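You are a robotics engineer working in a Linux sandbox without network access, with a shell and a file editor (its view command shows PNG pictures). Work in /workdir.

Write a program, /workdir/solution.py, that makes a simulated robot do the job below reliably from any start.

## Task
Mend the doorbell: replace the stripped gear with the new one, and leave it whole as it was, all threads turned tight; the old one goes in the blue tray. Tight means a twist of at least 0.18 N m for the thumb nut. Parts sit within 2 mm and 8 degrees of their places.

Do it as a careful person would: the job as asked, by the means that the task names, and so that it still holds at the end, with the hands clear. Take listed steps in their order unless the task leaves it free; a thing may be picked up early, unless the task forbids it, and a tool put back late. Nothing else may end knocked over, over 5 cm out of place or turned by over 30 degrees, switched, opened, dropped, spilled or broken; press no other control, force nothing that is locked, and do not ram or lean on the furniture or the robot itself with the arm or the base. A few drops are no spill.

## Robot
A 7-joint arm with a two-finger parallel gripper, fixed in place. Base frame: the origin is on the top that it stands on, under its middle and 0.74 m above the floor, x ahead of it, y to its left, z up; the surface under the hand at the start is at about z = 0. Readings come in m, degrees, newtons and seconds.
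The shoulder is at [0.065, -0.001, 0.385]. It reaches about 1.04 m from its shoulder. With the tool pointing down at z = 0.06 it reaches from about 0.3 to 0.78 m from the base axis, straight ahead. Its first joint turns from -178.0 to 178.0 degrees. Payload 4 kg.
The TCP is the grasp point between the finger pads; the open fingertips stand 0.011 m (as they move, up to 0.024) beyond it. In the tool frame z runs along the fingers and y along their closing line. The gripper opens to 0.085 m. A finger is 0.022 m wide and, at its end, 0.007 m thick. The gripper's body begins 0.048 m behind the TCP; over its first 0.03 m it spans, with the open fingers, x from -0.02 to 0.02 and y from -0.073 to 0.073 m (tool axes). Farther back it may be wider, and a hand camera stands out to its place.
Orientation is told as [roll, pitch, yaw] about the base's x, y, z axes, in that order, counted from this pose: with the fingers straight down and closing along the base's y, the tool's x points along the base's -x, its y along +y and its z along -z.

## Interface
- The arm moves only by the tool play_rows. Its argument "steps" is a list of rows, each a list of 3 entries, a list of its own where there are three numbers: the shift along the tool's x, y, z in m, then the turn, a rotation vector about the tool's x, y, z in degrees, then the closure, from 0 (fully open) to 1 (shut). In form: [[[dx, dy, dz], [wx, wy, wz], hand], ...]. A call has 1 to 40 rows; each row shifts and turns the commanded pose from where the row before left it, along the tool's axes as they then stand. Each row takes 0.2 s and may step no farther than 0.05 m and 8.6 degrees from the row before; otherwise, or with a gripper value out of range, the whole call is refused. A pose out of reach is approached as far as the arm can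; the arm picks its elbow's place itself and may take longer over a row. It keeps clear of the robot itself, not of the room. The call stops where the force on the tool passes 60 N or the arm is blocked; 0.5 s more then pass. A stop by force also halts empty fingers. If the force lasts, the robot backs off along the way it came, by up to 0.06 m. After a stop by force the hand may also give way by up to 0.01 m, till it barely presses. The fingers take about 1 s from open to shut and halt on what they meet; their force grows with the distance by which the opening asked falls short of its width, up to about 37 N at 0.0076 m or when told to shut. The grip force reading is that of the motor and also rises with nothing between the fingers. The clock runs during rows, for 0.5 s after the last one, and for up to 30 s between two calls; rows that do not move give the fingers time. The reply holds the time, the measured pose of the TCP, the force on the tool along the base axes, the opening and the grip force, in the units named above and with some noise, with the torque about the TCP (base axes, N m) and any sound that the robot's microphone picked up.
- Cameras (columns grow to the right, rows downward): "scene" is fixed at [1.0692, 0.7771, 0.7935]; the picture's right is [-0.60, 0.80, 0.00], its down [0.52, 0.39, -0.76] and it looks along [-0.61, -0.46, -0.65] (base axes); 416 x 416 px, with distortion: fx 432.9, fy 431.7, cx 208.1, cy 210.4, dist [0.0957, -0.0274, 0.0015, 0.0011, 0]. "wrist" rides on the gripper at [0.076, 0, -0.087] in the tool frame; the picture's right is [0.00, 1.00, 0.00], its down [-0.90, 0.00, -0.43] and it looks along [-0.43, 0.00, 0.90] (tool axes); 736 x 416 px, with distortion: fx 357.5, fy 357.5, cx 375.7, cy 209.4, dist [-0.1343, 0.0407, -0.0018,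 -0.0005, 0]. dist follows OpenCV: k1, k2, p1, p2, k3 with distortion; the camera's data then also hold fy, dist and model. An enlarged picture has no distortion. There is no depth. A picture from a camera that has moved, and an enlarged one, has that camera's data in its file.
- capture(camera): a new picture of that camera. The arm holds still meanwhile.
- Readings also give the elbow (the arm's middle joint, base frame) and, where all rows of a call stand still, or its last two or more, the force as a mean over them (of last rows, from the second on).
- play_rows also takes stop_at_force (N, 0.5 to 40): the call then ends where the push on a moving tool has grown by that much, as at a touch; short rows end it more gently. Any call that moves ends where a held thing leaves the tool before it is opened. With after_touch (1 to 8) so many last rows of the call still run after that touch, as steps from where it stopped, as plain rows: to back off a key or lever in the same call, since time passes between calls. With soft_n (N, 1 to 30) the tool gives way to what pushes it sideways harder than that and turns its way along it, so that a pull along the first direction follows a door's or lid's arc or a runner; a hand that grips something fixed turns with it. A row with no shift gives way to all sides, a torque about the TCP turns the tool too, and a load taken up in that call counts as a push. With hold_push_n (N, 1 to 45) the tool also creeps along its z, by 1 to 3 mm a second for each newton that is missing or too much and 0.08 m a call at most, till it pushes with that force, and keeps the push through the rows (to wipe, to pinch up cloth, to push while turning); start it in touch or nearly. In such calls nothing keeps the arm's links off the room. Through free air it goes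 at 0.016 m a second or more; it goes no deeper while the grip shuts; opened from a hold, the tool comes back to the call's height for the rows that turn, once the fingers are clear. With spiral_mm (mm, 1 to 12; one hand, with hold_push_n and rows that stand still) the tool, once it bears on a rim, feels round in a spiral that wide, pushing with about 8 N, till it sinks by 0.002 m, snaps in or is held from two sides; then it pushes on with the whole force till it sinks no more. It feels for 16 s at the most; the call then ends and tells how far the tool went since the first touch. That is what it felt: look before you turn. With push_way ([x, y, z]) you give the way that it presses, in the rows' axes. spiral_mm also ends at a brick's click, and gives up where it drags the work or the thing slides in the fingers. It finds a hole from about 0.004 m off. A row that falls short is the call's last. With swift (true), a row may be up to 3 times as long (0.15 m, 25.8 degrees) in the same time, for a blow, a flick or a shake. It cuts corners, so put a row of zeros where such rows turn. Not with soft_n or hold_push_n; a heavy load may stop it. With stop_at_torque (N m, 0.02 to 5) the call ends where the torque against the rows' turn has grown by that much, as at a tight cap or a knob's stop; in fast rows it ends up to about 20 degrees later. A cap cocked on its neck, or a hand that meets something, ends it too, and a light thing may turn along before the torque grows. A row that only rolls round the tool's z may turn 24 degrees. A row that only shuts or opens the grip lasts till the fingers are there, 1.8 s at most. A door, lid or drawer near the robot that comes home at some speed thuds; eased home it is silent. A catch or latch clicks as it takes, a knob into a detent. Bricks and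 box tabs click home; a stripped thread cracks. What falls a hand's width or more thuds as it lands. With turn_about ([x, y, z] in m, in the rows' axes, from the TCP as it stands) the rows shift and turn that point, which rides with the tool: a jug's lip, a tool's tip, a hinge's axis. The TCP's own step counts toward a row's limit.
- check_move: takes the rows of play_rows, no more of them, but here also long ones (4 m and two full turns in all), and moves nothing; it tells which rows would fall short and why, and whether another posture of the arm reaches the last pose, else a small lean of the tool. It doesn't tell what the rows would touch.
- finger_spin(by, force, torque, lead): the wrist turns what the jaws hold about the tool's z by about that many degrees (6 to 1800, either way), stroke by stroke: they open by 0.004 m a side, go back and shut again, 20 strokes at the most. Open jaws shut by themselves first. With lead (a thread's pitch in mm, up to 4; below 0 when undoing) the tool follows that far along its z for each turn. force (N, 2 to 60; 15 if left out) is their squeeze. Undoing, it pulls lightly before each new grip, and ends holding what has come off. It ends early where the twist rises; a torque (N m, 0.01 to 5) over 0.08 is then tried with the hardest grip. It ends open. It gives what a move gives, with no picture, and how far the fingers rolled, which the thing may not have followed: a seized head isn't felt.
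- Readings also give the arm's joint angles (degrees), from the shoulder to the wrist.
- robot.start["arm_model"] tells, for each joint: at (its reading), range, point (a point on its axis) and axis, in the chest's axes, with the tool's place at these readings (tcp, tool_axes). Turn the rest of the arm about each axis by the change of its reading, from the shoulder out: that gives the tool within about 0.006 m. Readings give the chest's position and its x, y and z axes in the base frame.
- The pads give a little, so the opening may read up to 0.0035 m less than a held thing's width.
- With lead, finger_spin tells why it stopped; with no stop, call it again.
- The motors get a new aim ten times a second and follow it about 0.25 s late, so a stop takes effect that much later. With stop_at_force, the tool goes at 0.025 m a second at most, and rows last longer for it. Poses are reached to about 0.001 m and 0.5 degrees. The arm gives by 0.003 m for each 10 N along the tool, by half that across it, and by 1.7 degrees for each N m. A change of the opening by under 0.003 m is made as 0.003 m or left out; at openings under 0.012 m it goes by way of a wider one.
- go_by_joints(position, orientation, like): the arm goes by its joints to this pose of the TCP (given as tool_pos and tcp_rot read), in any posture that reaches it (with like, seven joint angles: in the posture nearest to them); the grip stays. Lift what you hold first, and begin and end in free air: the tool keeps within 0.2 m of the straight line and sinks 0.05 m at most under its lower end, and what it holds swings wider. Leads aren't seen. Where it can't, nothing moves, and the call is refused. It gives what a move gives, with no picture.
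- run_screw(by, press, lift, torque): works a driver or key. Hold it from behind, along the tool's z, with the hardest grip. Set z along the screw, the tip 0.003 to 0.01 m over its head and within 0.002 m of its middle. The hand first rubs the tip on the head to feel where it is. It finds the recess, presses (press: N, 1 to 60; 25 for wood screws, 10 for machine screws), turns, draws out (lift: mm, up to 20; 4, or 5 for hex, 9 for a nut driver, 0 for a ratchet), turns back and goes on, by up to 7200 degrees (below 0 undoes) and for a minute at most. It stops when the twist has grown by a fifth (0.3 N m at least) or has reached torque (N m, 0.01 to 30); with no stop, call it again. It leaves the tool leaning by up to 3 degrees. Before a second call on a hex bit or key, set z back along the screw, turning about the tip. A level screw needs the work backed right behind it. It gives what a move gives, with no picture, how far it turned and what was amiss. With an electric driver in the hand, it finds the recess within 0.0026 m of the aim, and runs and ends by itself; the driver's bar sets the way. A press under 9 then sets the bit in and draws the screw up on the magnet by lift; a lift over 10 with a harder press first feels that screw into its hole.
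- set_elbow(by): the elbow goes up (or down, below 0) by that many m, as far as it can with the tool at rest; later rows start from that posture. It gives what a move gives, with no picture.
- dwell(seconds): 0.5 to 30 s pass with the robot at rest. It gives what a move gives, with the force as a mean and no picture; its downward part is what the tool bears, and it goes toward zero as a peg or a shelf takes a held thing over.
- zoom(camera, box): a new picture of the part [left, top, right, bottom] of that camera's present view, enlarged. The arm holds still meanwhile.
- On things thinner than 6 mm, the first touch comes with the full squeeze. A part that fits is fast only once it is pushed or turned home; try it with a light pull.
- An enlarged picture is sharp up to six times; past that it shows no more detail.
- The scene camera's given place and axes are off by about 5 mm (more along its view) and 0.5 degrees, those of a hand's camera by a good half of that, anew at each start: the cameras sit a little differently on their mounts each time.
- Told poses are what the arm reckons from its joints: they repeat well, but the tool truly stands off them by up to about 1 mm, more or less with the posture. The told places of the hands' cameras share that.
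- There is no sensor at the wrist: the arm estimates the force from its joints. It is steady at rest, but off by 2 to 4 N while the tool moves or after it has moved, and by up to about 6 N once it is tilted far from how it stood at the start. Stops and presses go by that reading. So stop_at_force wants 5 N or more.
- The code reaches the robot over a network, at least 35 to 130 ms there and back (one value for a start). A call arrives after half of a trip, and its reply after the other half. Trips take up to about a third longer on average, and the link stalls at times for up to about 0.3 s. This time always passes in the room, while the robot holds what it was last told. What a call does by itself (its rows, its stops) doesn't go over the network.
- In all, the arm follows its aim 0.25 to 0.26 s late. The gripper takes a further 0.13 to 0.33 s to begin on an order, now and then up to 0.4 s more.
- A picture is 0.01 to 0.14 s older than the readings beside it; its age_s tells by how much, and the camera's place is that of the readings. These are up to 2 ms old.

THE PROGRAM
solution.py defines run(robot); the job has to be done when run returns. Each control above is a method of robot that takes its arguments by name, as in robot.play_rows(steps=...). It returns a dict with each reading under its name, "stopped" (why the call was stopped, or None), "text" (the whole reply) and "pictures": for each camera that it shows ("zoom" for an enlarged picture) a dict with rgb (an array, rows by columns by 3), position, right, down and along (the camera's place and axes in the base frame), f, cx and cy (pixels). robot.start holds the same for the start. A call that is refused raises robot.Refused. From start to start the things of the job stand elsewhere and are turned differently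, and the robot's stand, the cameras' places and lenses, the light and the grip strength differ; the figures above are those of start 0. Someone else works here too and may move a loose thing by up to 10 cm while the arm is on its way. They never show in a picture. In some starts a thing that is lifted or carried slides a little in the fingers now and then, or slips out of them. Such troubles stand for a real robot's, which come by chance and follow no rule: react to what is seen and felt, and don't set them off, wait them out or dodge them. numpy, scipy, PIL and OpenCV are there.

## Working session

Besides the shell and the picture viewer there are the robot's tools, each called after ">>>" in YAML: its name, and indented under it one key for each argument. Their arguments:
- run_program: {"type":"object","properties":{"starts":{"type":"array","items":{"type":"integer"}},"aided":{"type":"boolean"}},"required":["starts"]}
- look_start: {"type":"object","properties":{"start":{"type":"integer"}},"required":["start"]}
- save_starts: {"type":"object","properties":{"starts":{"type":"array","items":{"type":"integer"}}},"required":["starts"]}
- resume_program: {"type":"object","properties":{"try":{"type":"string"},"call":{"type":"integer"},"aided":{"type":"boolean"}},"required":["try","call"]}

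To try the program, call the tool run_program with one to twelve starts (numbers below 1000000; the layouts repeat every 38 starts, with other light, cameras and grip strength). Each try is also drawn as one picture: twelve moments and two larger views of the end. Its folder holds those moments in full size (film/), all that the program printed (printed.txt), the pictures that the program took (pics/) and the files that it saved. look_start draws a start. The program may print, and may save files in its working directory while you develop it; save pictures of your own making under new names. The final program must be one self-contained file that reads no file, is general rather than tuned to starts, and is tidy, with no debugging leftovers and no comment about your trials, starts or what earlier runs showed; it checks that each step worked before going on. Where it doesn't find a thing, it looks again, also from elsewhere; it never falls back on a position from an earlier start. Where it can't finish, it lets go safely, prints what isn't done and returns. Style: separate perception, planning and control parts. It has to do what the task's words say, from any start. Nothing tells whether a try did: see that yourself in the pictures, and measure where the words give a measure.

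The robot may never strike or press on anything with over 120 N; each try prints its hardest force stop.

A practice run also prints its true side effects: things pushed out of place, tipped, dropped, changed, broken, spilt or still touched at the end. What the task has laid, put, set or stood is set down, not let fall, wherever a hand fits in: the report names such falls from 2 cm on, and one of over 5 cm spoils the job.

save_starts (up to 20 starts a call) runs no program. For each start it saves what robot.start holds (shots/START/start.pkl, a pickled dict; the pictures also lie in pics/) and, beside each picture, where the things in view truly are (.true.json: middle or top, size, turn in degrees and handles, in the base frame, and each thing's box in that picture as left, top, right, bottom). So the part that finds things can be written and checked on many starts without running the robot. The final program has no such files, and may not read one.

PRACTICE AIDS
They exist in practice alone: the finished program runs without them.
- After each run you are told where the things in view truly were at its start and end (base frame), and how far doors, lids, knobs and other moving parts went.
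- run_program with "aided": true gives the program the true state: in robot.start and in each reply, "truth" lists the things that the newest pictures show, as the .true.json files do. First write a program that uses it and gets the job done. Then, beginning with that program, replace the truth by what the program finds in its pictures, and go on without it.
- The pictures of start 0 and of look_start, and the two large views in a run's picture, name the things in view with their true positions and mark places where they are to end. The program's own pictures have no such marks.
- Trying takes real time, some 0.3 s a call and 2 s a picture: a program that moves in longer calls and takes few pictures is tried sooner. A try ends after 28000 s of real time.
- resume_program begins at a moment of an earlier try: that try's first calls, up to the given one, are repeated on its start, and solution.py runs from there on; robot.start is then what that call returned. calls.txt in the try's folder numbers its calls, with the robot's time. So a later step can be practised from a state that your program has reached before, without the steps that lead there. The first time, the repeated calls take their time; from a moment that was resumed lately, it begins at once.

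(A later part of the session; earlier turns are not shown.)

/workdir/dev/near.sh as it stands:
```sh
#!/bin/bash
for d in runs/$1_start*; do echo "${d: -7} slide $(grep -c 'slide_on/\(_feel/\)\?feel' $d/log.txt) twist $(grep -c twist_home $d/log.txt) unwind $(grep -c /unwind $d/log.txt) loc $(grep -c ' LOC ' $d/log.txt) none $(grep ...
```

```bash
cd /workdir && dev/near.sh 059; grep -n "INJECT" runs/059_start256/log.txt runs/059_start259/log.txt; awk '/INJECT/{f=1} f' runs/059_start256/log.txt | grep -v "capture\|zoom" | cut -c1-230 | head -80
```

```text
tart254 slide 5 twist 1 unwind 0 loc 2 none 0 low 0 stops: 
tart255 slide 5 twist 1 unwind 0 loc 3 none 0 low 0 stops: 
tart256 slide 2 twist 0 unwind 0 loc 2 none 0 low 0 stops: 
tart257 slide 5 twist 1 unwind 0 loc 8 none 0 low 2 stops: 
tart258 slide 6 twist 1 unwind 0 loc 6 none 0 low 2 stops:  3 : the held thing left the tool; the commanded pose;
tart259 slide 0 twist 0 unwind 3 loc 22 none 26 low 0 stops: 
tart260 slide 5 twist 1 unwind 0 loc 3 none 0 low 3 stops: 
tart286 slide 5 twist 1 unwind 1 loc 2 none 0 low 1 stops: 
runs/059_start256/log.txt:327:    INJECT N striker
runs/059_start259/log.txt:172:    INJECT N thumb nut
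    INJECT N striker
208 put_on/slide_on/travel/_move/_drop steps=1 t 368.4 [0.4871, -0.0908, 0.1285] [0.1, -0.1, -134.9] F [1.7, -0.9, -0.3] Tz -0.01 w 0.0479 j3 -16 j7 39  
        TRUE red striker (0.48, -0.088, 0.029) -124.0 180 0.024
209 put_on/slide_on/travel/_move/_drop steps=1 t 370.0 [0.487, -0.0908, 0.1284] [0.1, -0.1, -134.9] F [1.7, -0.8, -0.3] Tz 0.0 w 0.0 j3 -16 j7 39  
    SAY Held up, as the striker slipped out of the fingers.
210 persist/recover/let_go/open steps=1 t 371.4 [0.487, -0.0908, 0.1284] [0.1, -0.1, -134.9] F [1.7, -0.8, -0.3] Tz 0.01 w 0.0299 j3 -16 j7 39  
211 persist/recover/_feel/feel steps=8 stop_at_forc=20 t 373.5 [0.4878, -0.0907, 0.1585] [0.1, -0.1, -135.0] F [0.7, 1.4, -0.4] Tz -0.22 w 0.0299 j3 -18 j7 41  
212 guesses/search/look_round/open steps=1 t 375.3 [0.4878, -0.0907, 0.1583] [0.1, -0.1, -134.5] F [0.9, 1.6, 0.9] Tz -0.26 w 0.0853 j3 -18 j7 41  
213 stances/travel/_move/move steps=12 t 378.2 [0.4873, -0.0899, 0.1707] [0.3, 0.1, -47.8] F [1.1, 0.7, 0.2] Tz 0.01 w 0.0853 j3 -42 j7 110  
        TRUE steel pinion (0.495, -0.127, 0.039) 135.0 0 0.027
215 stances/travel/_move/move steps=10 t 380.9 [0.487, -0.0895, 0.1705] [-0.2, 0.3, -119.7] F [2.2, -2.4, 0.5] Tz -0.06 w 0.0853 j3 -22 j7 54  
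217 stances/travel/_move/move steps=10 t 383.5 [0.4873, -0.0898, 0.171] [-0.2, 0.0, 168.1] F [0.7, -0.4, 0.9] Tz -0.08 w 0.0853 j3 -2 j7 -1  
219 stances/travel/_move/move steps=10 t 386.1 [0.4871, -0.0895, 0.1709] [0.0, -0.1, 96.0] F [1.3, -1.8, 1.1] Tz 0.02 w 0.0853 j3 17 j7 -57  
221 stances/travel/_move/move steps=10 t 388.8 [0.4873, -0.0898, 0.171] [0.1, -0.1, 24.3] F [1.4, -1.3, 1.1] Tz -0.09 w 0.0853 j3 37 j7 -113  
223 stances/travel/_move/move steps=4 t 391.0 [0.4807, -0.0868, 0.1504] [-0.1, 0.4, 48.3] F [1.0, 0.2, 1.3] Tz 0.09 w 0.0853 j3 29 j7 -93  
225 stances/travel/_move/move steps=16 t 394.9 [0.4815, -0.0865, 0.1501] [0.1, 0.0, 168.7] F [1.4, 0.4, 1.7] Tz -0.05 w 0.0853 j3 -3 j7 -3  
227 stances/travel/_move/move steps=16 t 398.8 [0.4804, -0.0871, 0.1501] [0.3, -0.1, -71.9] F [1.2, 0.3, 1.6] Tz -0.05 w 0.0853 j3 -36 j7 85  
    LOC striker [ 0.4813 -0.0876  0.035 ] yaw -123.8 lean 179.7 score 0.170 from [ 0.481 -0.087  0.029] cpu 34.4 ERR [1.3 0.4 1. ] yaw 0.2 truetilt 180
    GRASP striker lean 180 w 0.016 grip 0 plain False tilt 40 rest [60. 80.] wt 62 cpu 0.1
229 find/travel/_move/move steps=14 t 432.2 [0.5413, 0.0009, 0.1149] [-0.3, -40.5, -123.7] F [2.2, -0.6, 0.3] Tz -0.2 w 0.0853 j3 -6 j7 26  
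230 <genexpr>/pick_up/find/open steps=1 t 433.9 [0.5412, 0.0007, 0.1148] [-0.3, -40.5, -123.7] F [2.2, -0.6, 0.4] Tz -0.2 w 0.0303 j3 -6 j7 26  
    FIT striker [ 0.4811 -0.0877  0.034 ] yaw -123.4 lean 179.7 score 0.181 d [-0.2 -0.1  0. ] cpu 0.1 ERR [1.1 0.3 0. ] yaw 0.6 truetilt 180
232 pick/settle/_move/move steps=1 t 434.9 [0.5399, 0.0009, 0.1157] [-0.3, -40.5, -123.2] F [3.2, 0.4, 2.0] Tz -0.28 w 0.0303 j3 -6 j7 26  
233 pick_up/pick/_feel/feel steps=24 stop_at_forc=8 t 440.2 [0.5069, -0.0479, 0.0458] [-0.3, -40.5, -123.1] F [1.4, -0.7, 1.0] Tz -0.18 w 0.0303 j3 -6 j7 22  
234 pick_up/pick/_feel/feel steps=3 stop_at_forc=6 t 441.6 [0.5082, -0.0474, 0.0435] [-0.3, -40.5, -123.2] F [2.3, 1.2, 1.4] Tz -0.02 w 0.0303 j3 -6 j7 22 STOP stopped in row 3: the force on the tool changed by as much as was aske
235 pick_up/pick/_move/move steps=1 t 442.4 [0.5077, -0.048, 0.0443] [-0.3, -40.5, -123.1] F [1.6, -0.1, 0.7] Tz -0.07 w 0.0303 j3 -6 j7 22  
236 <genexpr>/pick_up/pick/shut steps=1 t 443.7 [0.5078, -0.0479, 0.0443] [-0.3, -40.5, -123.1] F [1.7, -0.1, 0.7] Tz -0.06 w 0.016 j3 -6 j7 22  
    FIT striker [ 0.4817 -0.0855  0.034 ] yaw -123.6 lean 179.7 score 0.105 d [0.5 2.1 0. ] cpu 0.1 ERR [1.6 2.5 0. ] yaw 0.4 truetilt 180
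238 pick_up/pick/_feel/feel steps=20 stop_at_forc=12 t 448.5 [0.5071, -0.0486, 0.1234] [-0.3, -40.4, -123.1] F [0.2, 1.0, -0.2] Tz -0.06 w 0.016 j3 -6 j7 26  
        TRUE red striker (0.48, -0.088, 0.108) -124.0 180 0.103
239 set_down/travel/_move/move steps=25 t 454.1 [0.4653, 0.0308, 0.1345] [0.7, 60.2, -77.9] F [1.0, 1.4, -1.9] Tz 0.09 w 0.016 j3 -60 j7 111  
        TRUE red striker (0.459, 0.055, 0.091) 104.0 79 0.049
    FIT striker [0.4609 0.0388 0.1072] yaw 91.4 lean 71.7 score 0.099 d [  0.2 -10.   15.8] cpu 1.0 ERR [  1.  -11.5  17.8] yaw -12.6 truetilt 79
241 park/set_down/_move/move steps=1 t 456.0 [0.4639, 0.0408, 0.1338] [0.6, 60.0, -77.9] F [1.3, 1.5, -2.7] Tz 0.09 w 0.016 j3 -60 j7 110  
        TRUE red striker (0.457, 0.065, 0.09) 104.0 79 0.048
242 park/set_down/_feel/feel steps=20 stop_at_forc=6 t 459.6 [0.4642, 0.0416, 0.0849] [0.6, 60.1, -77.9] F [-1.0, 3.5, -1.1] Tz -0.03 w 0.016 j3 -57 j7 113 STOP stopped in row 15: the force on the tool changed by as much as was as
        TRUE red striker (0.458, 0.066, 0.042) 105.0 79 -0.001
243 park/set_down/_feel/feel steps=7 stop_at_forc=6 t 460.6 [0.4644, 0.0412, 0.0848] [0.6, 60.1, -77.9] F [0.0, 2.9, -0.4] Tz -0.1 w 0.016 j3 -57 j7 113 STOP stopped in row 2: the force on the tool changed by as much as was asked;
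        TRUE red striker (0.458, 0.065, 0.042) 105.0 79 -0.001
244 set_down/rise/_move/move steps=2 t 461.6 [0.464, 0.0413, 0.117] [0.6, 60.0, -77.9] F [0.4, 2.4, -2.5] Tz -0.2 w 0.016 j3 -59 j7 111  
        TRUE red striker (0.458, 0.066, 0.074) 105.0 79 0.031
245 set_down/travel/_move/move steps=23 t 466.9 [0.4413, 0.0732, 0.1164] [0.0, 60.3, -62.9] F [2.1, 1.6, -2.1] Tz 0.2 w 0.016 j3 -57 j7 116  
        TRUE red striker (0.428, 0.095, 0.073) 122.0 78 0.031
    FIT striker [0.4367 0.0747 0.1047] yaw 137.6 lean 71.8 score 0.118 d [ 2.  -5.  15.6] cpu 0.9 ERR [  6.6 -16.   33.3] yaw 15.6 truetilt 78
    FIT striker [0.4367 0.0749 0.1044] yaw 136.0 lean 71.6 score 0.116 d [ 0.   0.2 -0.4] cpu 0.1 ERR [  6.6 -15.9  32.9] yaw 14.0 truetilt 78
247 park/set_down/_move/move steps=1 t 468.7 [0.4386, 0.0781, 0.1168] [0.0, 60.2, -62.9] F [-0.3, 2.0, -1.9] Tz -0.04 w 0.016 j3 -57 j7 116  
        TRUE red striker (0.426, 0.1, 0.074) 122.0 79 0.031
248 park/set_down/_feel/feel steps=19 stop_at_forc=6 t 471.4 [0.4383, 0.0783, 0.0846] [0.0, 60.3, -62.9] F [0.8, 2.4, 0.2] Tz 0.19 w 0.016 j3 -56 j7 118 STOP stopped in row 11: the force on the tool changed by as much as was asked
        TRUE red striker (0.425, 0.1, 0.042) 122.0 79 -0.001
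249 park/set_down/_feel/feel steps=11 stop_at_forc=6 t 472.5 [0.4386, 0.0783, 0.0845] [-0.3, 60.2, -63.1] F [1.2, -0.3, -0.2] Tz 0.09 w 0.016 j3 -56 j7 118 STOP stopped in row 3: the force on the tool changed by as much as was ask
        TRUE red striker (0.425, 0.1, 0.042) 123.0 78 -0.001
250 set_down/rise/_move/move steps=2 t 473.4 [0.4383, 0.0783, 0.1149] [-0.2, 60.0, -63.1] F [0.9, 1.6, -2.9] Tz -0.07 w 0.016 j3 -57 j7 116  
        TRUE red striker (0.425, 0.1, 0.072) 123.0 78 0.029
251 set_down/travel/_move/move steps=40 t 482.1 [0.6464, -0.1228, 0.095] [0.1, 0.0, 170.4] F [1.5, -0.4, -0.7] Tz -0.07 w 0.016 j3 1 j7 3  
        TRUE red striker (0.62, -0.118, 0.053) 169.0 141 0.022
252 set_down/travel/_move/move steps=10 t 485.2 [0.6599, -0.1355, 0.1021] [0.6, 60.0, 162.7] F [3.6, 1.3, -0.9] Tz -0.29 w 0.016 j3 12 j7 -12  
        TRUE red striker (0.682, -0.143, 0.057) -12.0 81 0.015
        TRUE red striker (0.682, -0.143, 0.057) -12.0 81 0.014
    FIT striker [ 0.6618 -0.1381  0.0879] yaw -36.7 lean 72.1 score 0.178 d [-2.5 -4.6 -2.1] cpu 1.0 ERR [-15.7   3.5  32.5] yaw -24.7 truetilt 81
    FIT striker [ 0.6617 -0.1381  0.0881] yaw -36.6 lean 71.9 score 0.177 d [-0.1 -0.   0.2] cpu 0.0 ERR [-15.7   3.4  32.6] yaw -24.6 truetilt 81
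254 park/set_down/_move/move steps=1 t 487.1 [0.6623, -0.131, 0.1013] [0.6, 59.9, 162.6] F [1.4, 1.7, 0.9] Tz -0.35 w 0.016 j3 11 j7 -12  
        TRUE red striker (0.684, -0.139, 0.057) -12.0 81 0.014
255 park/set_down/_feel/feel steps=15 stop_at_forc=6 t 489.0 [0.6632, -0.1311, 0.0865] [0.3, 60.1, 162.2] F [1.3, 1.2, 0.7] Tz -0.21 w 0.016 j3 11 j7 -13 STOP stopped in row 7: the force on the tool changed by as much as was asked
        TRUE red striker (0.685, -0.138, 0.042) -10.0 82 -0.001
256 park/set_down/_feel/feel steps=11 stop_at_forc=6 t 490.2 [0.6622, -0.1307, 0.0864] [0.2, 60.0, 162.2] F [0.9, 1.3, 3.0] Tz -0.29 w 0.016 j3 11 j7 -13 STOP stopped in row 3: the force on the tool changed by as much as was asked
        TRUE red striker (0.683, -0.138, 0.042) -9.0 82 -0.001
257 set_down/rise/_move/move steps=2 t 491.2 [0.6626, -0.1312, 0.1165] [0.3, 60.0, 162.2] F [1.3, 1.7, 1.5] Tz -0.46 w 0.016 j3 12 j7 -12  
        TRUE red striker (0.684, -0.138, 0.072) -9.0 82 0.029
258 set_down/travel/_move/move steps=24 t 497.6 [0.5697, -0.0249, 0.105] [-0.3, 60.0, 161.9] F [3.8, 1.6, 0.6] Tz -0.47 w 0.016 j3 27 j7 -38  
        TRUE red striker (0.592, -0.032, 0.061) -7.0 82 0.018
        TRUE red striker (0.592, -0.033, 0.06) -7.0 82 0.018
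    FIT striker [ 0.5718 -0.0277  0.0908] yaw -33.0 lean 71.9 score 0.166 d [ 0.3 -0.3 -0.2] cpu 0.9 ERR [-15.6   3.8  32.4] yaw -26.0 truetilt 82
    FIT striker [ 0.5718 -0.0276  0.091 ] yaw -33.0 lean 71.9 score 0.167 d [-0.   0.1  0. ] cpu 0.0 ERR [-15.7   3.9  32.5] yaw -26.0 truetilt 82
260 park/set_down/_move/move steps=1 t 499.4 [0.5697, -0.0252, 0.1037] [-0.3, 59.9, 161.9] F [4.2, 1.2, 0.4] Tz -0.42 w 0.016 j3 26 j7 -38  
        TRUE red striker (0.592, -0.033, 0.06) -7.0 82 0.017
261 park/set_down/_feel/feel steps=16 stop_at_forc=6 t 501.3 [0.5696, -0.0259, 0.086] [-0.4, 60.2, 161.7] F [1.1, 0.1, 1.4] Tz -0.08 w 0.016 j3 25 j7 -39 STOP stopped in row 7: the force on the tool changed by as much as was asked
        TRUE red striker (0.591, -0.033, 0.042) -6.0 82 -0.001
262 park/set_down/_feel/feel steps=11 stop_at_forc=6 t 502.4 [0.5696, -0.0262, 0.0861] [-0.6, 60.1, 161.6] F [-0.1, -0.2, 3.4] Tz 0.0 w 0.016 j3 25 j7 -39 STOP stopped in row 3: the force on the tool changed by as much as was aske
        TRUE red striker (0.591, -0.034, 0.042) -6.0 83 -0.001
263 set_down/rise/_move/move steps=2 t 503.4 [0.569, -0.0259, 0.1159] [-0.4, 60.1, 161.7] F [3.1, 0.5, 0.2] Tz -0.49 w 0.016 j3 27 j7 -38  
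```

```bash
cd /workdir && grep -B12 -A60 INJECT runs/059_start259/log.txt | grep -v "capture\|zoom" | cut -c1-230; grep "LOC\|GRASP" runs/059_start259/log.txt | cut -c1-200
```

```text
122 lay_aside/take_off/unscrew/open steps=1 t 263.0 [0.6368, -0.1282, 0.1148] [-0.1, 0.0, -67.4] F [0.6, -1.8, -0.7] Tz 0.01 w 0.0389 j3 -57 j7 90  
123 lay_aside/take_off/unscrew/roll steps=11 t 267.1 [0.6371, -0.1278, 0.1135] [0.0, 0.2, 42.2] F [-0.3, -0.6, -0.9] Tz -0.05 w 0.0389 j3 57 j7 -90  
124 unscrew/grip_nut/_move/move steps=1 t 267.9 [0.6369, -0.1277, 0.1145] [0.0, 0.2, 42.5] F [-0.1, 0.3, -0.5] Tz 0.03 w 0.0389 j3 57 j7 -90  
125 take_off/unscrew/grip_nut/shut steps=1 t 269.3 [0.6366, -0.1275, 0.1145] [0.1, 0.2, 42.5] F [-1.2, 1.0, 0.1] Tz 0.1 w 0.0259 j3 57 j7 -90  
126 lay_aside/take_off/unscrew/roll steps=11 t 273.4 [0.6364, -0.1276, 0.1153] [-0.1, -0.1, -67.1] F [-6.6, -0.3, -1.2] Tz -0.02 w 0.0259 j3 -57 j7 90  
        TRUE thumb nut (0.637, -0.127, 0.101) -134.0 1 0.088
127 take_off/unscrew/_move/move steps=1 t 274.2 [0.6364, -0.1275, 0.1149] [0.0, -0.1, -66.9] F [-5.8, -1.0, -1.1] Tz -0.06 w 0.0259 j3 -57 j7 90  
        TRUE thumb nut (0.637, -0.127, 0.1) -133.0 0 0.088
128 take_off/unscrew/_feel/feel steps=2 stop_at_forc=7 t 275.2 [0.6374, -0.1274, 0.1229] [0.1, -0.2, -67.3] F [1.3, -0.3, -0.7] Tz -0.05 w 0.0259 j3 -57 j7 90  
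        TRUE thumb nut (0.638, -0.127, 0.108) -134.0 0 0.096
129 set_down/travel/_move/move steps=2 t 276.3 [0.6369, -0.1272, 0.1307] [0.0, -0.1, -67.3] F [-0.2, -0.3, -0.8] Tz 0.19 w 0.0259 j3 -58 j7 91  
        TRUE thumb nut (0.637, -0.127, 0.116) -134.0 0 0.104
    INJECT N thumb nut
130 park/set_down/travel/_move/_drop steps=1 t 277.7 [0.637, -0.1272, 0.1308] [0.0, -0.1, -67.3] F [-0.2, -0.4, -0.3] Tz 0.2 w 0.0464 j3 -58 j7 91  
        TRUE thumb nut (0.636, -0.127, 0.1) -132.0 0 0.088
131 park/set_down/travel/_move/_drop steps=1 t 279.5 [0.6374, -0.1279, 0.1355] [0.0, -0.3, -67.4] F [-2.6, -0.4, 6.9] Tz 0.0 w 0.0 j3 -58 j7 91  
        TRUE thumb nut (0.636, -0.127, 0.1) -135.0 0 0.088
    SAY Held up, as the thumb nut slipped out of the fingers.
132 persist/recover/let_go/open steps=1 t 281.1 [0.6374, -0.1278, 0.1355] [0.0, -0.1, -67.3] F [-0.1, 0.1, -1.0] Tz 0.12 w 0.0299 j3 -58 j7 91  
133 persist/recover/_feel/feel steps=8 stop_at_forc=20 t 283.3 [0.6377, -0.1273, 0.161] [0.0, -0.1, -67.3] F [-0.3, 0.2, 0.3] Tz 0.14 w 0.0299 j3 -58 j7 92  
    GRASP thumb nut lean 0 w 0.025 grip 15 plain True tilt 0 rest [0. 0.] wt 12 cpu 0.3
134 find/travel/_move/move steps=16 t 287.4 [0.6371, -0.1256, 0.144] [-0.3, -0.3, 179.8] F [-0.1, -0.5, 0.6] Tz 0.22 w 0.0299 j3 -37 j7 -11  
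135 <genexpr>/pick_up/find/open steps=1 t 288.6 [0.6371, -0.1256, 0.1439] [-0.3, -0.3, 179.9] F [-0.1, -0.6, 0.6] Tz 0.25 w 0.0389 j3 -37 j7 -11  
    FIT nut [ 0.6373 -0.1266  0.0879] yaw -15.3 lean 0.0 score 0.184 d [ 0.1  0.2 -0.2] cpu 0.2 ERR [1.3 0.4 0.3] yaw -0.3 truetilt 0
137 pick/settle/_move/move steps=1 t 289.7 [0.6375, -0.1271, 0.1441] [-0.1, 0.1, 179.8] F [-0.6, -0.4, 0.2] Tz 0.12 w 0.0389 j3 -37 j7 -11  
138 pick_up/pick/_feel/feel steps=8 stop_at_forc=8 t 291.9 [0.6368, -0.1268, 0.1138] [-0.1, 0.1, 179.9] F [0.3, -1.0, 0.2] Tz 0.16 w 0.0389 j3 -35 j7 -12  
139 <genexpr>/pick_up/pick/shut steps=1 t 293.3 [0.6368, -0.1273, 0.1141] [0.0, 0.1, 179.8] F [0.6, -2.5, 0.8] Tz 0.14 w 0.0259 j3 -35 j7 -12  
    FIT nut [ 0.6371 -0.1271  0.0879] yaw -15.1 lean 0.0 score 0.230 d [-0.1 -0.4  0. ] cpu 0.1 ERR [ 1.1 -0.1  0.3] yaw -0.1 truetilt 0
141 pick_up/pick/_feel/feel steps=8 stop_at_forc=12 t 294.8 [0.6368, -0.1273, 0.1141] [-0.1, 0.1, 179.9] F [0.5, -2.2, 0.4] Tz 0.14 w 0.0259 j3 -35 j7 -12 STOP stopped in row 4: the force on the tool changed by as much as was aske
142 pick_up/pick/_feel/feel steps=8 stop_at_forc=12 t 296.1 [0.6368, -0.1273, 0.1142] [-0.1, 0.1, 179.9] F [0.6, -2.0, 0.3] Tz 0.11 w 0.0259 j3 -35 j7 -11 STOP stopped in row 4: the force on the tool changed by as much as was aske
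143 pick_up/pick/_feel/feel steps=1 stop_at_forc=8 t 296.9 [0.6369, -0.1273, 0.1142] [0.0, 0.1, 179.8] F [-0.7, -3.3, 0.5] Tz 0.13 w 0.0259 j3 -35 j7 -11  
144 <genexpr>/pick_up/pick/open steps=1 t 298.1 [0.6374, -0.1264, 0.1154] [0.0, 0.1, 179.8] F [0.6, -0.6, -0.1] Tz 0.17 w 0.0389 j3 -35 j7 -11  
145 pick_up/rise/_move/move steps=1 t 298.9 [0.6366, -0.1266, 0.1487] [0.0, 0.1, 179.9] F [0.9, 0.6, -0.4] Tz 0.06 w 0.0389 j3 -36 j7 -10  
    GRASP thumb nut lean 0 w 0.025 grip 345 plain True tilt 0 rest [0. 0.] wt -18 cpu 0.0
146 find/travel/_move/move steps=6 t 300.8 [0.6373, -0.1268, 0.1485] [-0.1, 0.0, 149.7] F [0.4, -0.4, 0.4] Tz 0.05 w 0.0389 j3 -29 j7 -36  
    FIT nut [ 0.6372 -0.127   0.0882] yaw -15.3 lean 0.0 score 0.197 d [-0.1 -0.3  0.3] cpu 0.2 ERR [1.2 0.  0.6] yaw -0.3 truetilt 0
148 pick/settle/_move/move steps=1 t 301.9 [0.6373, -0.1269, 0.1483] [-0.1, 0.0, 149.8] F [0.4, -0.4, 0.4] Tz 0.06 w 0.0389 j3 -29 j7 -36  
149 pick_up/pick/_feel/feel steps=9 stop_at_forc=8 t 304.2 [0.6367, -0.1267, 0.1147] [-0.1, -0.1, 149.8] F [-0.5, -0.9, 0.3] Tz 0.1 w 0.0389 j3 -28 j7 -37  
150 <genexpr>/pick_up/pick/shut steps=1 t 305.6 [0.6365, -0.1276, 0.1149] [0.0, -0.1, 149.8] F [-1.6, -2.1, 1.4] Tz 0.15 w 0.0256 j3 -28 j7 -37  
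    FIT nut [ 0.6373 -0.1273  0.0882] yaw -14.7 lean 0.0 score 0.195 d [ 0.1 -0.3  0. ] cpu 0.1 ERR [ 1.3 -0.3  0.6] yaw 0.3 truetilt 0
152 pick_up/pick/_feel/feel steps=8 stop_at_forc=12 t 307.2 [0.6365, -0.1276, 0.1149] [0.0, -0.1, 149.8] F [-0.5, -1.3, 0.8] Tz 0.13 w 0.0256 j3 -28 j7 -37 STOP stopped in row 4: the force on the tool changed by as much as was ask
153 pick_up/pick/_feel/feel steps=8 stop_at_forc=12 t 308.5 [0.6365, -0.1276, 0.1149] [0.0, 0.0, 149.8] F [-0.5, -1.0, 0.8] Tz 0.12 w 0.0256 j3 -27 j7 -37 STOP stopped in row 3: the force on the tool changed by as much as was aske
154 pick_up/pick/_feel/feel steps=1 stop_at_forc=8 t 309.3 [0.6365, -0.1276, 0.1149] [0.1, -0.1, 149.7] F [-1.6, -2.4, 1.0] Tz 0.14 w 0.0256 j3 -27 j7 -37  
155 <genexpr>/pick_up/pick/open steps=1 t 310.5 [0.6369, -0.1267, 0.1151] [0.1, -0.1, 149.7] F [0.6, -0.5, 0.7] Tz 0.14 w 0.0396 j3 -27 j7 -37  
156 pick_up/rise/_move/move steps=1 t 311.3 [0.6366, -0.1265, 0.1492] [0.0, 0.0, 149.8] F [-0.5, -0.7, -1.0] Tz 0.14 w 0.0396 j3 -28 j7 -36  
157 guesses/search/look_round/open steps=1 t 312.9 [0.637, -0.1266, 0.1488] [0.0, 0.0, 149.8] F [0.0, 0.0, 0.1] Tz 0.08 w 0.0853 j3 -28 j7 -36  
158 stances/travel/_move/move steps=17 t 316.9 [0.6372, -0.127, 0.1699] [-0.2, -0.1, 23.3] F [-0.1, 0.4, 0.2] Tz 0.14 w 0.0853 j3 3 j7 -142  
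160 stances/travel/_move/move steps=10 t 319.6 [0.6373, -0.1264, 0.1696] [0.2, 0.0, 95.7] F [0.5, -0.2, -0.6] Tz -0.05 w 0.0853 j3 -16 j7 -82  
162 stances/travel/_move/move steps=10 t 322.3 [0.6373, -0.1269, 0.1701] [0.0, -0.1, 167.6] F [0.7, 0.5, 0.2] Tz 0.04 w 0.0853 j3 -32 j7 -19  
164 stances/travel/_move/move steps=10 t 325.0 [0.6375, -0.1268, 0.1693] [0.3, 0.2, -120.4] F [-0.3, 0.5, 0.6] Tz 0.09 w 0.0853 j3 -48 j7 44  
166 stances/travel/_move/move steps=10 t 327.7 [0.6375, -0.1269, 0.1697] [-0.1, -0.1, -48.3] F [-0.1, 0.1, 0.4] Tz 0.13 w 0.0853 j3 -61 j7 110  
168 stances/travel/_move/move steps=8 t 330.8 [0.6169, 0.1523, 0.1506] [-0.2, -0.1, -44.9] F [-0.1, -0.3, 0.1] Tz 0.08 w 0.0853 j3 -59 j7 84  
170 stances/travel/_move/move steps=16 t 334.7 [0.6171, 0.1522, 0.1503] [-0.2, -0.1, -165.2] F [-0.1, 0.4, -0.3] Tz 0.09 w 0.0853 j3 -35 j7 -23  
172 stances/travel/_move/move steps=16 t 338.6 [0.6175, 0.1521, 0.1508] [-0.3, -0.1, 75.0] F [0.3, 1.2, 0.5] Tz 0.14 w 0.0853 j3 -6 j7 -125  
    LOC nut [0.6219 0.1526 0.0285] yaw -65.8 lean 104.3 score 0.008 from [0.616 0.152 0.012] cpu 8.2 ERR [-22.7 271.2 -74.6] yaw 9.2 truetilt 0
174 stances/travel/_move/move steps=2 t 348.1 [0.6434, 0.1245, 0.15] [0.1, -0.2, 72.1] F [-1.2, -0.3, 0.2] Tz 0.14 w 0.0853 j3 -6 j7 -123  
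176 stances/travel/_move/move steps=16 t 352.0 [0.6438, 0.125, 0.15] [0.3, -0.1, -168.0] F [0.0, -0.4, 0.7] Tz -0.06 w 0.0853 j3 -34 j7 -21  
178 stances/travel/_move/move steps=16 t 355.9 [0.6435, 0.1242, 0.1491] [0.2, 0.2, -47.5] F [-1.0, 0.7, -0.5] Tz 0.13 w 0.0853 j3 -58 j7 88  
    LOC gear [ 0.7747 -0.1438 -0.    ] yaw -3.3 lean 0.4 score 0.215 from [ 0.774 -0.144  0.004] cpu 12.2 ERR [ 0.7  0.2 -0. ] yaw -0.3 truetilt 0
    GRASP new gear lean 0 w 0.0355 grip 348.75 plain False tilt 10 rest [10.  0.] wt -3 cpu 0.5
    GRASP new gear lean 0 w 0.0355 grip 348.75 plain False tilt 10 rest [10.  0.] wt -3 cpu 0.1
    GRASP new gear lean 0 w 0.0355 grip 11.25 plain False tilt 10 rest [10.  0.] wt 19 cpu 0.1
    LOC gear [ 0.8305 -0.1123 -0.0009] yaw -10.2 lean 0.7 score 0.148 from [ 0.831 -0.111  0.004] cpu 15.0 ERR [ 0.5 -0.2 -0.9] yaw -0.2 truetilt 0
    GRASP new gear lean 0 w 0.0355 grip 33.75 plain False tilt 20 rest [20.  0.] wt 32 cpu 0.2
    GRASP thumb nut lean 0 w 0.025 grip 15 plain True tilt 0 rest [0. 0.] wt 12 cpu 0.3
    GRASP thumb nut lean 0 w 0.025 grip 345 plain True tilt 0 rest [0. 0.] wt -18 cpu 0.0
    LOC nut [0.6219 0.1526 0.0285] yaw -65.8 lean 104.3 score 0.008 from [0.616 0.152 0.012] cpu 8.2 ERR [-22.7 271.2 -74.6] yaw 9.2 truetilt 0
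    LOC nut [0.644  0.1292 0.0317] yaw -66.8 lean 104.7 score 0.010 from [0.643 0.125 0.012] cpu 8.2 ERR [ -0.5 247.7 -71.5] yaw 8.2 truetilt 0
    LOC nut [ 0.8727 -0.1202  0.0314] yaw -29.0 lean 89.8 score 0.027 from [ 0.865 -0.097  0.012] cpu 5.9 ERR [242.8  17.7 -68.6] yaw -14.0 truetilt 0
    LOC nut [0.7031 0.0736 0.0219] yaw -78.3 lean 105.0 score 0.010 from [0.703 0.065 0.012] cpu 9.6 ERR [ 58.5 192.2 -81.3] yaw -3.3 truetilt 0
    LOC nut [0.4522 0.3077 0.0039] yaw -76.3 lean 106.5 score 0.012 from [0.472 0.305 0.012] cpu 9.3 ERR [-175.4  443.2  -99.6] yaw -1.3 truetilt 0
    LOC nut [ 1.0742 -0.3951  0.0036] yaw 48.7 lean 77.3 score 0.065 from [ 1.072 -0.391  0.012] cpu 8.9 ERR [ 427.1 -263.1  -93.7] yaw 3.7 truetilt 0
    GRASP none thumb nut
    GRASP none thumb nut
    GRASP none thumb nut
    GRASP none thumb nut
    GRASP none thumb nut
    GRASP none thumb nut
    GRASP none thumb nut
    GRASP none thumb nut
    GRASP none thumb nut
    GRASP none thumb nut
    GRASP none thumb nut
    GRASP none thumb nut
    GRASP none thumb nut
    LOC nut [ 0.2735 -0.4472  0.0358] yaw -63.1 lean 94.0 score 0.008 from [ 0.298 -0.436  0.012] cpu 9.2 ERR [-352.1 -313.3  -65.1] yaw 11.9 truetilt 0
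    LOC nut [0.5229 0.1737 0.006 ] yaw -23.6 lean 72.7 score 0.005 from [0.505 0.176 0.012] cpu 8.0 ERR [-121.9  292.7  -90.3] yaw -8.6 truetilt 0
    LOC nut [0.9649 0.4592 0.0172] yaw -118.4 lean 148.8 score 0.026 from [0.968 0.44  0.012] cpu 6.6 ERR [323.2 583.1 -93.4] yaw -13.4 truetilt 0
    LOC nut [ 1.036  -0.2795  0.0298] yaw 55.3 lean 150.2 score 0.019 from [ 1.04  -0.265  0.012] cpu 6.7 ERR [ 395.7 -148.1  -81. ] yaw 10.3 truetilt 0
    LOC nut [0.5237 0.1975 0.0368] yaw 9.3 lean 44.2 score 0.006 from [0.509 0.185 0.012] cpu 8.5 ERR [-109.7  316.2  -54.3] yaw -5.7 truetilt 0
    LOC nut [0.4549 0.3092 0.011 ] yaw -56.4 lean 107.7 score 0.014 from [0.47  0.311 0.012] cpu 8.9 ERR [-172.7  444.6  -92.8] yaw -11.4 truetilt 0
    LOC nut [ 0.8892 -0.0432  0.0278] yaw 15.0 lean 90.0 score 0.019 from [ 0.882 -0.061  0.012] cpu 6.3 ERR [256.5  71.8 -72.2] yaw 0.0 truetilt 0
    LOC nut [ 0.2867 -0.4124 -0.0076] yaw 3.5 lean 5.8 score 0.014 from [ 0.294 -0.406  0.012] cpu 9.3 ERR [-350.  -284.4  -95.2] yaw -11.5 truetilt 0
    LOC nut [ 0.8122 -0.7587  0.0094] yaw 11.0 lean 37.6 score 0.087 from [ 0.819 -0.76   0.012] cpu 6.1 ERR [ 181.6 -637.1  -80.8] yaw -4.0 truetilt 0
    GRASP none thumb nut
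    GRASP none thumb nut
    GRASP none thumb nut
    GRASP none thumb nut
    GRASP none thumb nut
    GRASP none thumb nut
    GRASP none thumb nut
    GRASP none thumb nut
    GRASP none thumb nut
    GRASP none thumb nut
    GRASP none thumb nut
    GRASP none thumb nut
    GRASP none thumb nut
    LOC nut [0.8269 0.0359 0.0309] yaw 9.0 lean 42.3 score 0.010 from [0.807 0.023 0.012] cpu 8.2 ERR [183.2 159.6 -59.9] yaw -6.0 truetilt 0
    LOC nut [0.5121 0.1739 0.0199] yaw -43.5 lean 88.6 score 0.005 from [0.502 0.177 0.012] cpu 8.8 ERR [-132.7  292.1  -79.8] yaw 1.5 truetilt 0
    LOC nut [0.8819 0.0124 0.0365] yaw -19.5 lean 89.6 score 0.014 from [0.88  0.033 0.012] cpu 6.2 ERR [250.1 151.1 -63.4] yaw -4.5 truetilt 0
    LOC nut [ 0.2998 -0.361   0.0164] yaw -54.7 lean 87.9 score 0.021 from [ 0.298 -0.36   0.012] cpu 8.6 ERR [-325.4 -227.8  -83.2] yaw -9.7 truetilt 0
    LOC nut [ 0.2526 -0.4622  0.0114] yaw -54.9 lean 97.5 score 0.011 from [ 0.244 -0.459  0.012] cpu 8.6 ERR [-392.2 -343.9  -90.2] yaw -9.9 truetilt 0
```

```bash
cd /workdir && python -c "
import cv2,numpy as np
ims=[cv2.imread(f'runs/059_start256/fit_{n}.jpg') for n in (231,237,240,246)]
cv2.imwrite('dev/a.png',np.vstack([np.hstack(ims[:2]),np.hstack(ims[2:])]))"; grep -B3 -A3 "left the tool" runs/059_start258/log.txt | cut -c1-200
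```

```text
        TRUE brass gong (0.495, -0.128, 0.059) 135.0 0 0.036
100 zoom pick_up/pick/sight/close
    FIT gong [ 0.495  -0.1287  0.036 ] yaw 134.6 lean 0.0 score 0.127 d [ 0.2 -0.7  0. ] cpu 0.1 ERR [ 0.  -0.7  0. ] yaw -0.4 truetilt 0
101 pick_up/pick/_feel/feel steps=17 stop_at_forc=12 t 206.0 [0.4952, -0.128, 0.1333] [-0.1, 0.3, 164.4] F [1.6, -0.4, 1.3] Tz -0.03 w 0.0 j3 -15 j7 -15 STOP stopped in row 9: the held thing left the 
        TRUE brass gong (0.495, -0.128, 0.059) 131.0 0 0.036
    SAY Held up, as the gong slipped out of the fingers.
102 persist/recover/let_go/open steps=1 t 207.4 [0.4953, -0.1279, 0.133] [-0.2, 0.2, 164.4] F [2.0, -0.3, 1.6] Tz -0.09 w 0.03 j3 -15 j7 -15  
--
256 <genexpr>/pick_up/pick/shut steps=1 t 463.7 [0.6007, -0.4043, 0.0607] [0.0, 0.0, 34.5] F [0.4, 0.1, 3.7] Tz 0.04 w 0.0256 j3 12 j7 -103  
257 zoom pick_up/pick/sight/close
    FIT gong [ 0.6003 -0.4045  0.    ] yaw 4.4 lean 0.0 score 0.148 d [-0.5  0.1  0. ] cpu 0.1 ERR [-0.7 -1.5  0. ] yaw 0.4 truetilt 0
258 pick_up/pick/_feel/feel steps=13 stop_at_forc=12 t 465.6 [0.6005, -0.4044, 0.086] [-0.1, 0.0, 34.5] F [-0.7, -0.4, 0.4] Tz -0.03 w 0.0 j3 12 j7 -103 STOP stopped in row 7: the held thing left the 
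        TRUE brass gong (0.607, -0.407, 0.023) 120.0 0 0.0
    SAY Held up, as the gong slipped out of the fingers.
259 persist/recover/let_go/open steps=1 t 467.2 [0.6007, -0.4046, 0.0856] [-0.1, -0.1, 34.5] F [-0.1, -0.8, 0.1] Tz -0.07 w 0.03 j3 12 j7 -103  
--
        TRUE thumb nut (0.538, -0.29, 0.012) -134.0 1 0.0
405 zoom pick_up/pick/sight/close
    FIT nut [ 0.5373 -0.2917  0.    ] yaw -15.5 lean 0.0 score 0.247 d [ 0.1 -0.6  0. ] cpu 0.1 ERR [-0.7 -1.7  0.4] yaw -1.5 truetilt 1
406 pick_up/pick/_feel/feel steps=13 stop_at_forc=12 t 723.5 [0.5376, -0.2909, 0.0515] [-0.1, -0.2, 151.9] F [1.1, 0.3, 0.7] Tz -0.09 w 0.0 j3 -12 j7 -8 STOP stopped in row 7: the held thing left the 
        TRUE thumb nut (0.538, -0.29, 0.012) -129.0 0 0.0
    SAY Held up, as the thumb nut slipped out of the fingers.
407 persist/recover/let_go/open steps=1 t 724.9 [0.5374, -0.2908, 0.0514] [-0.1, -0.2, 151.9] F [1.1, 0.4, 0.4] Tz -0.07 w 0.03 j3 -12 j7 -8  
```

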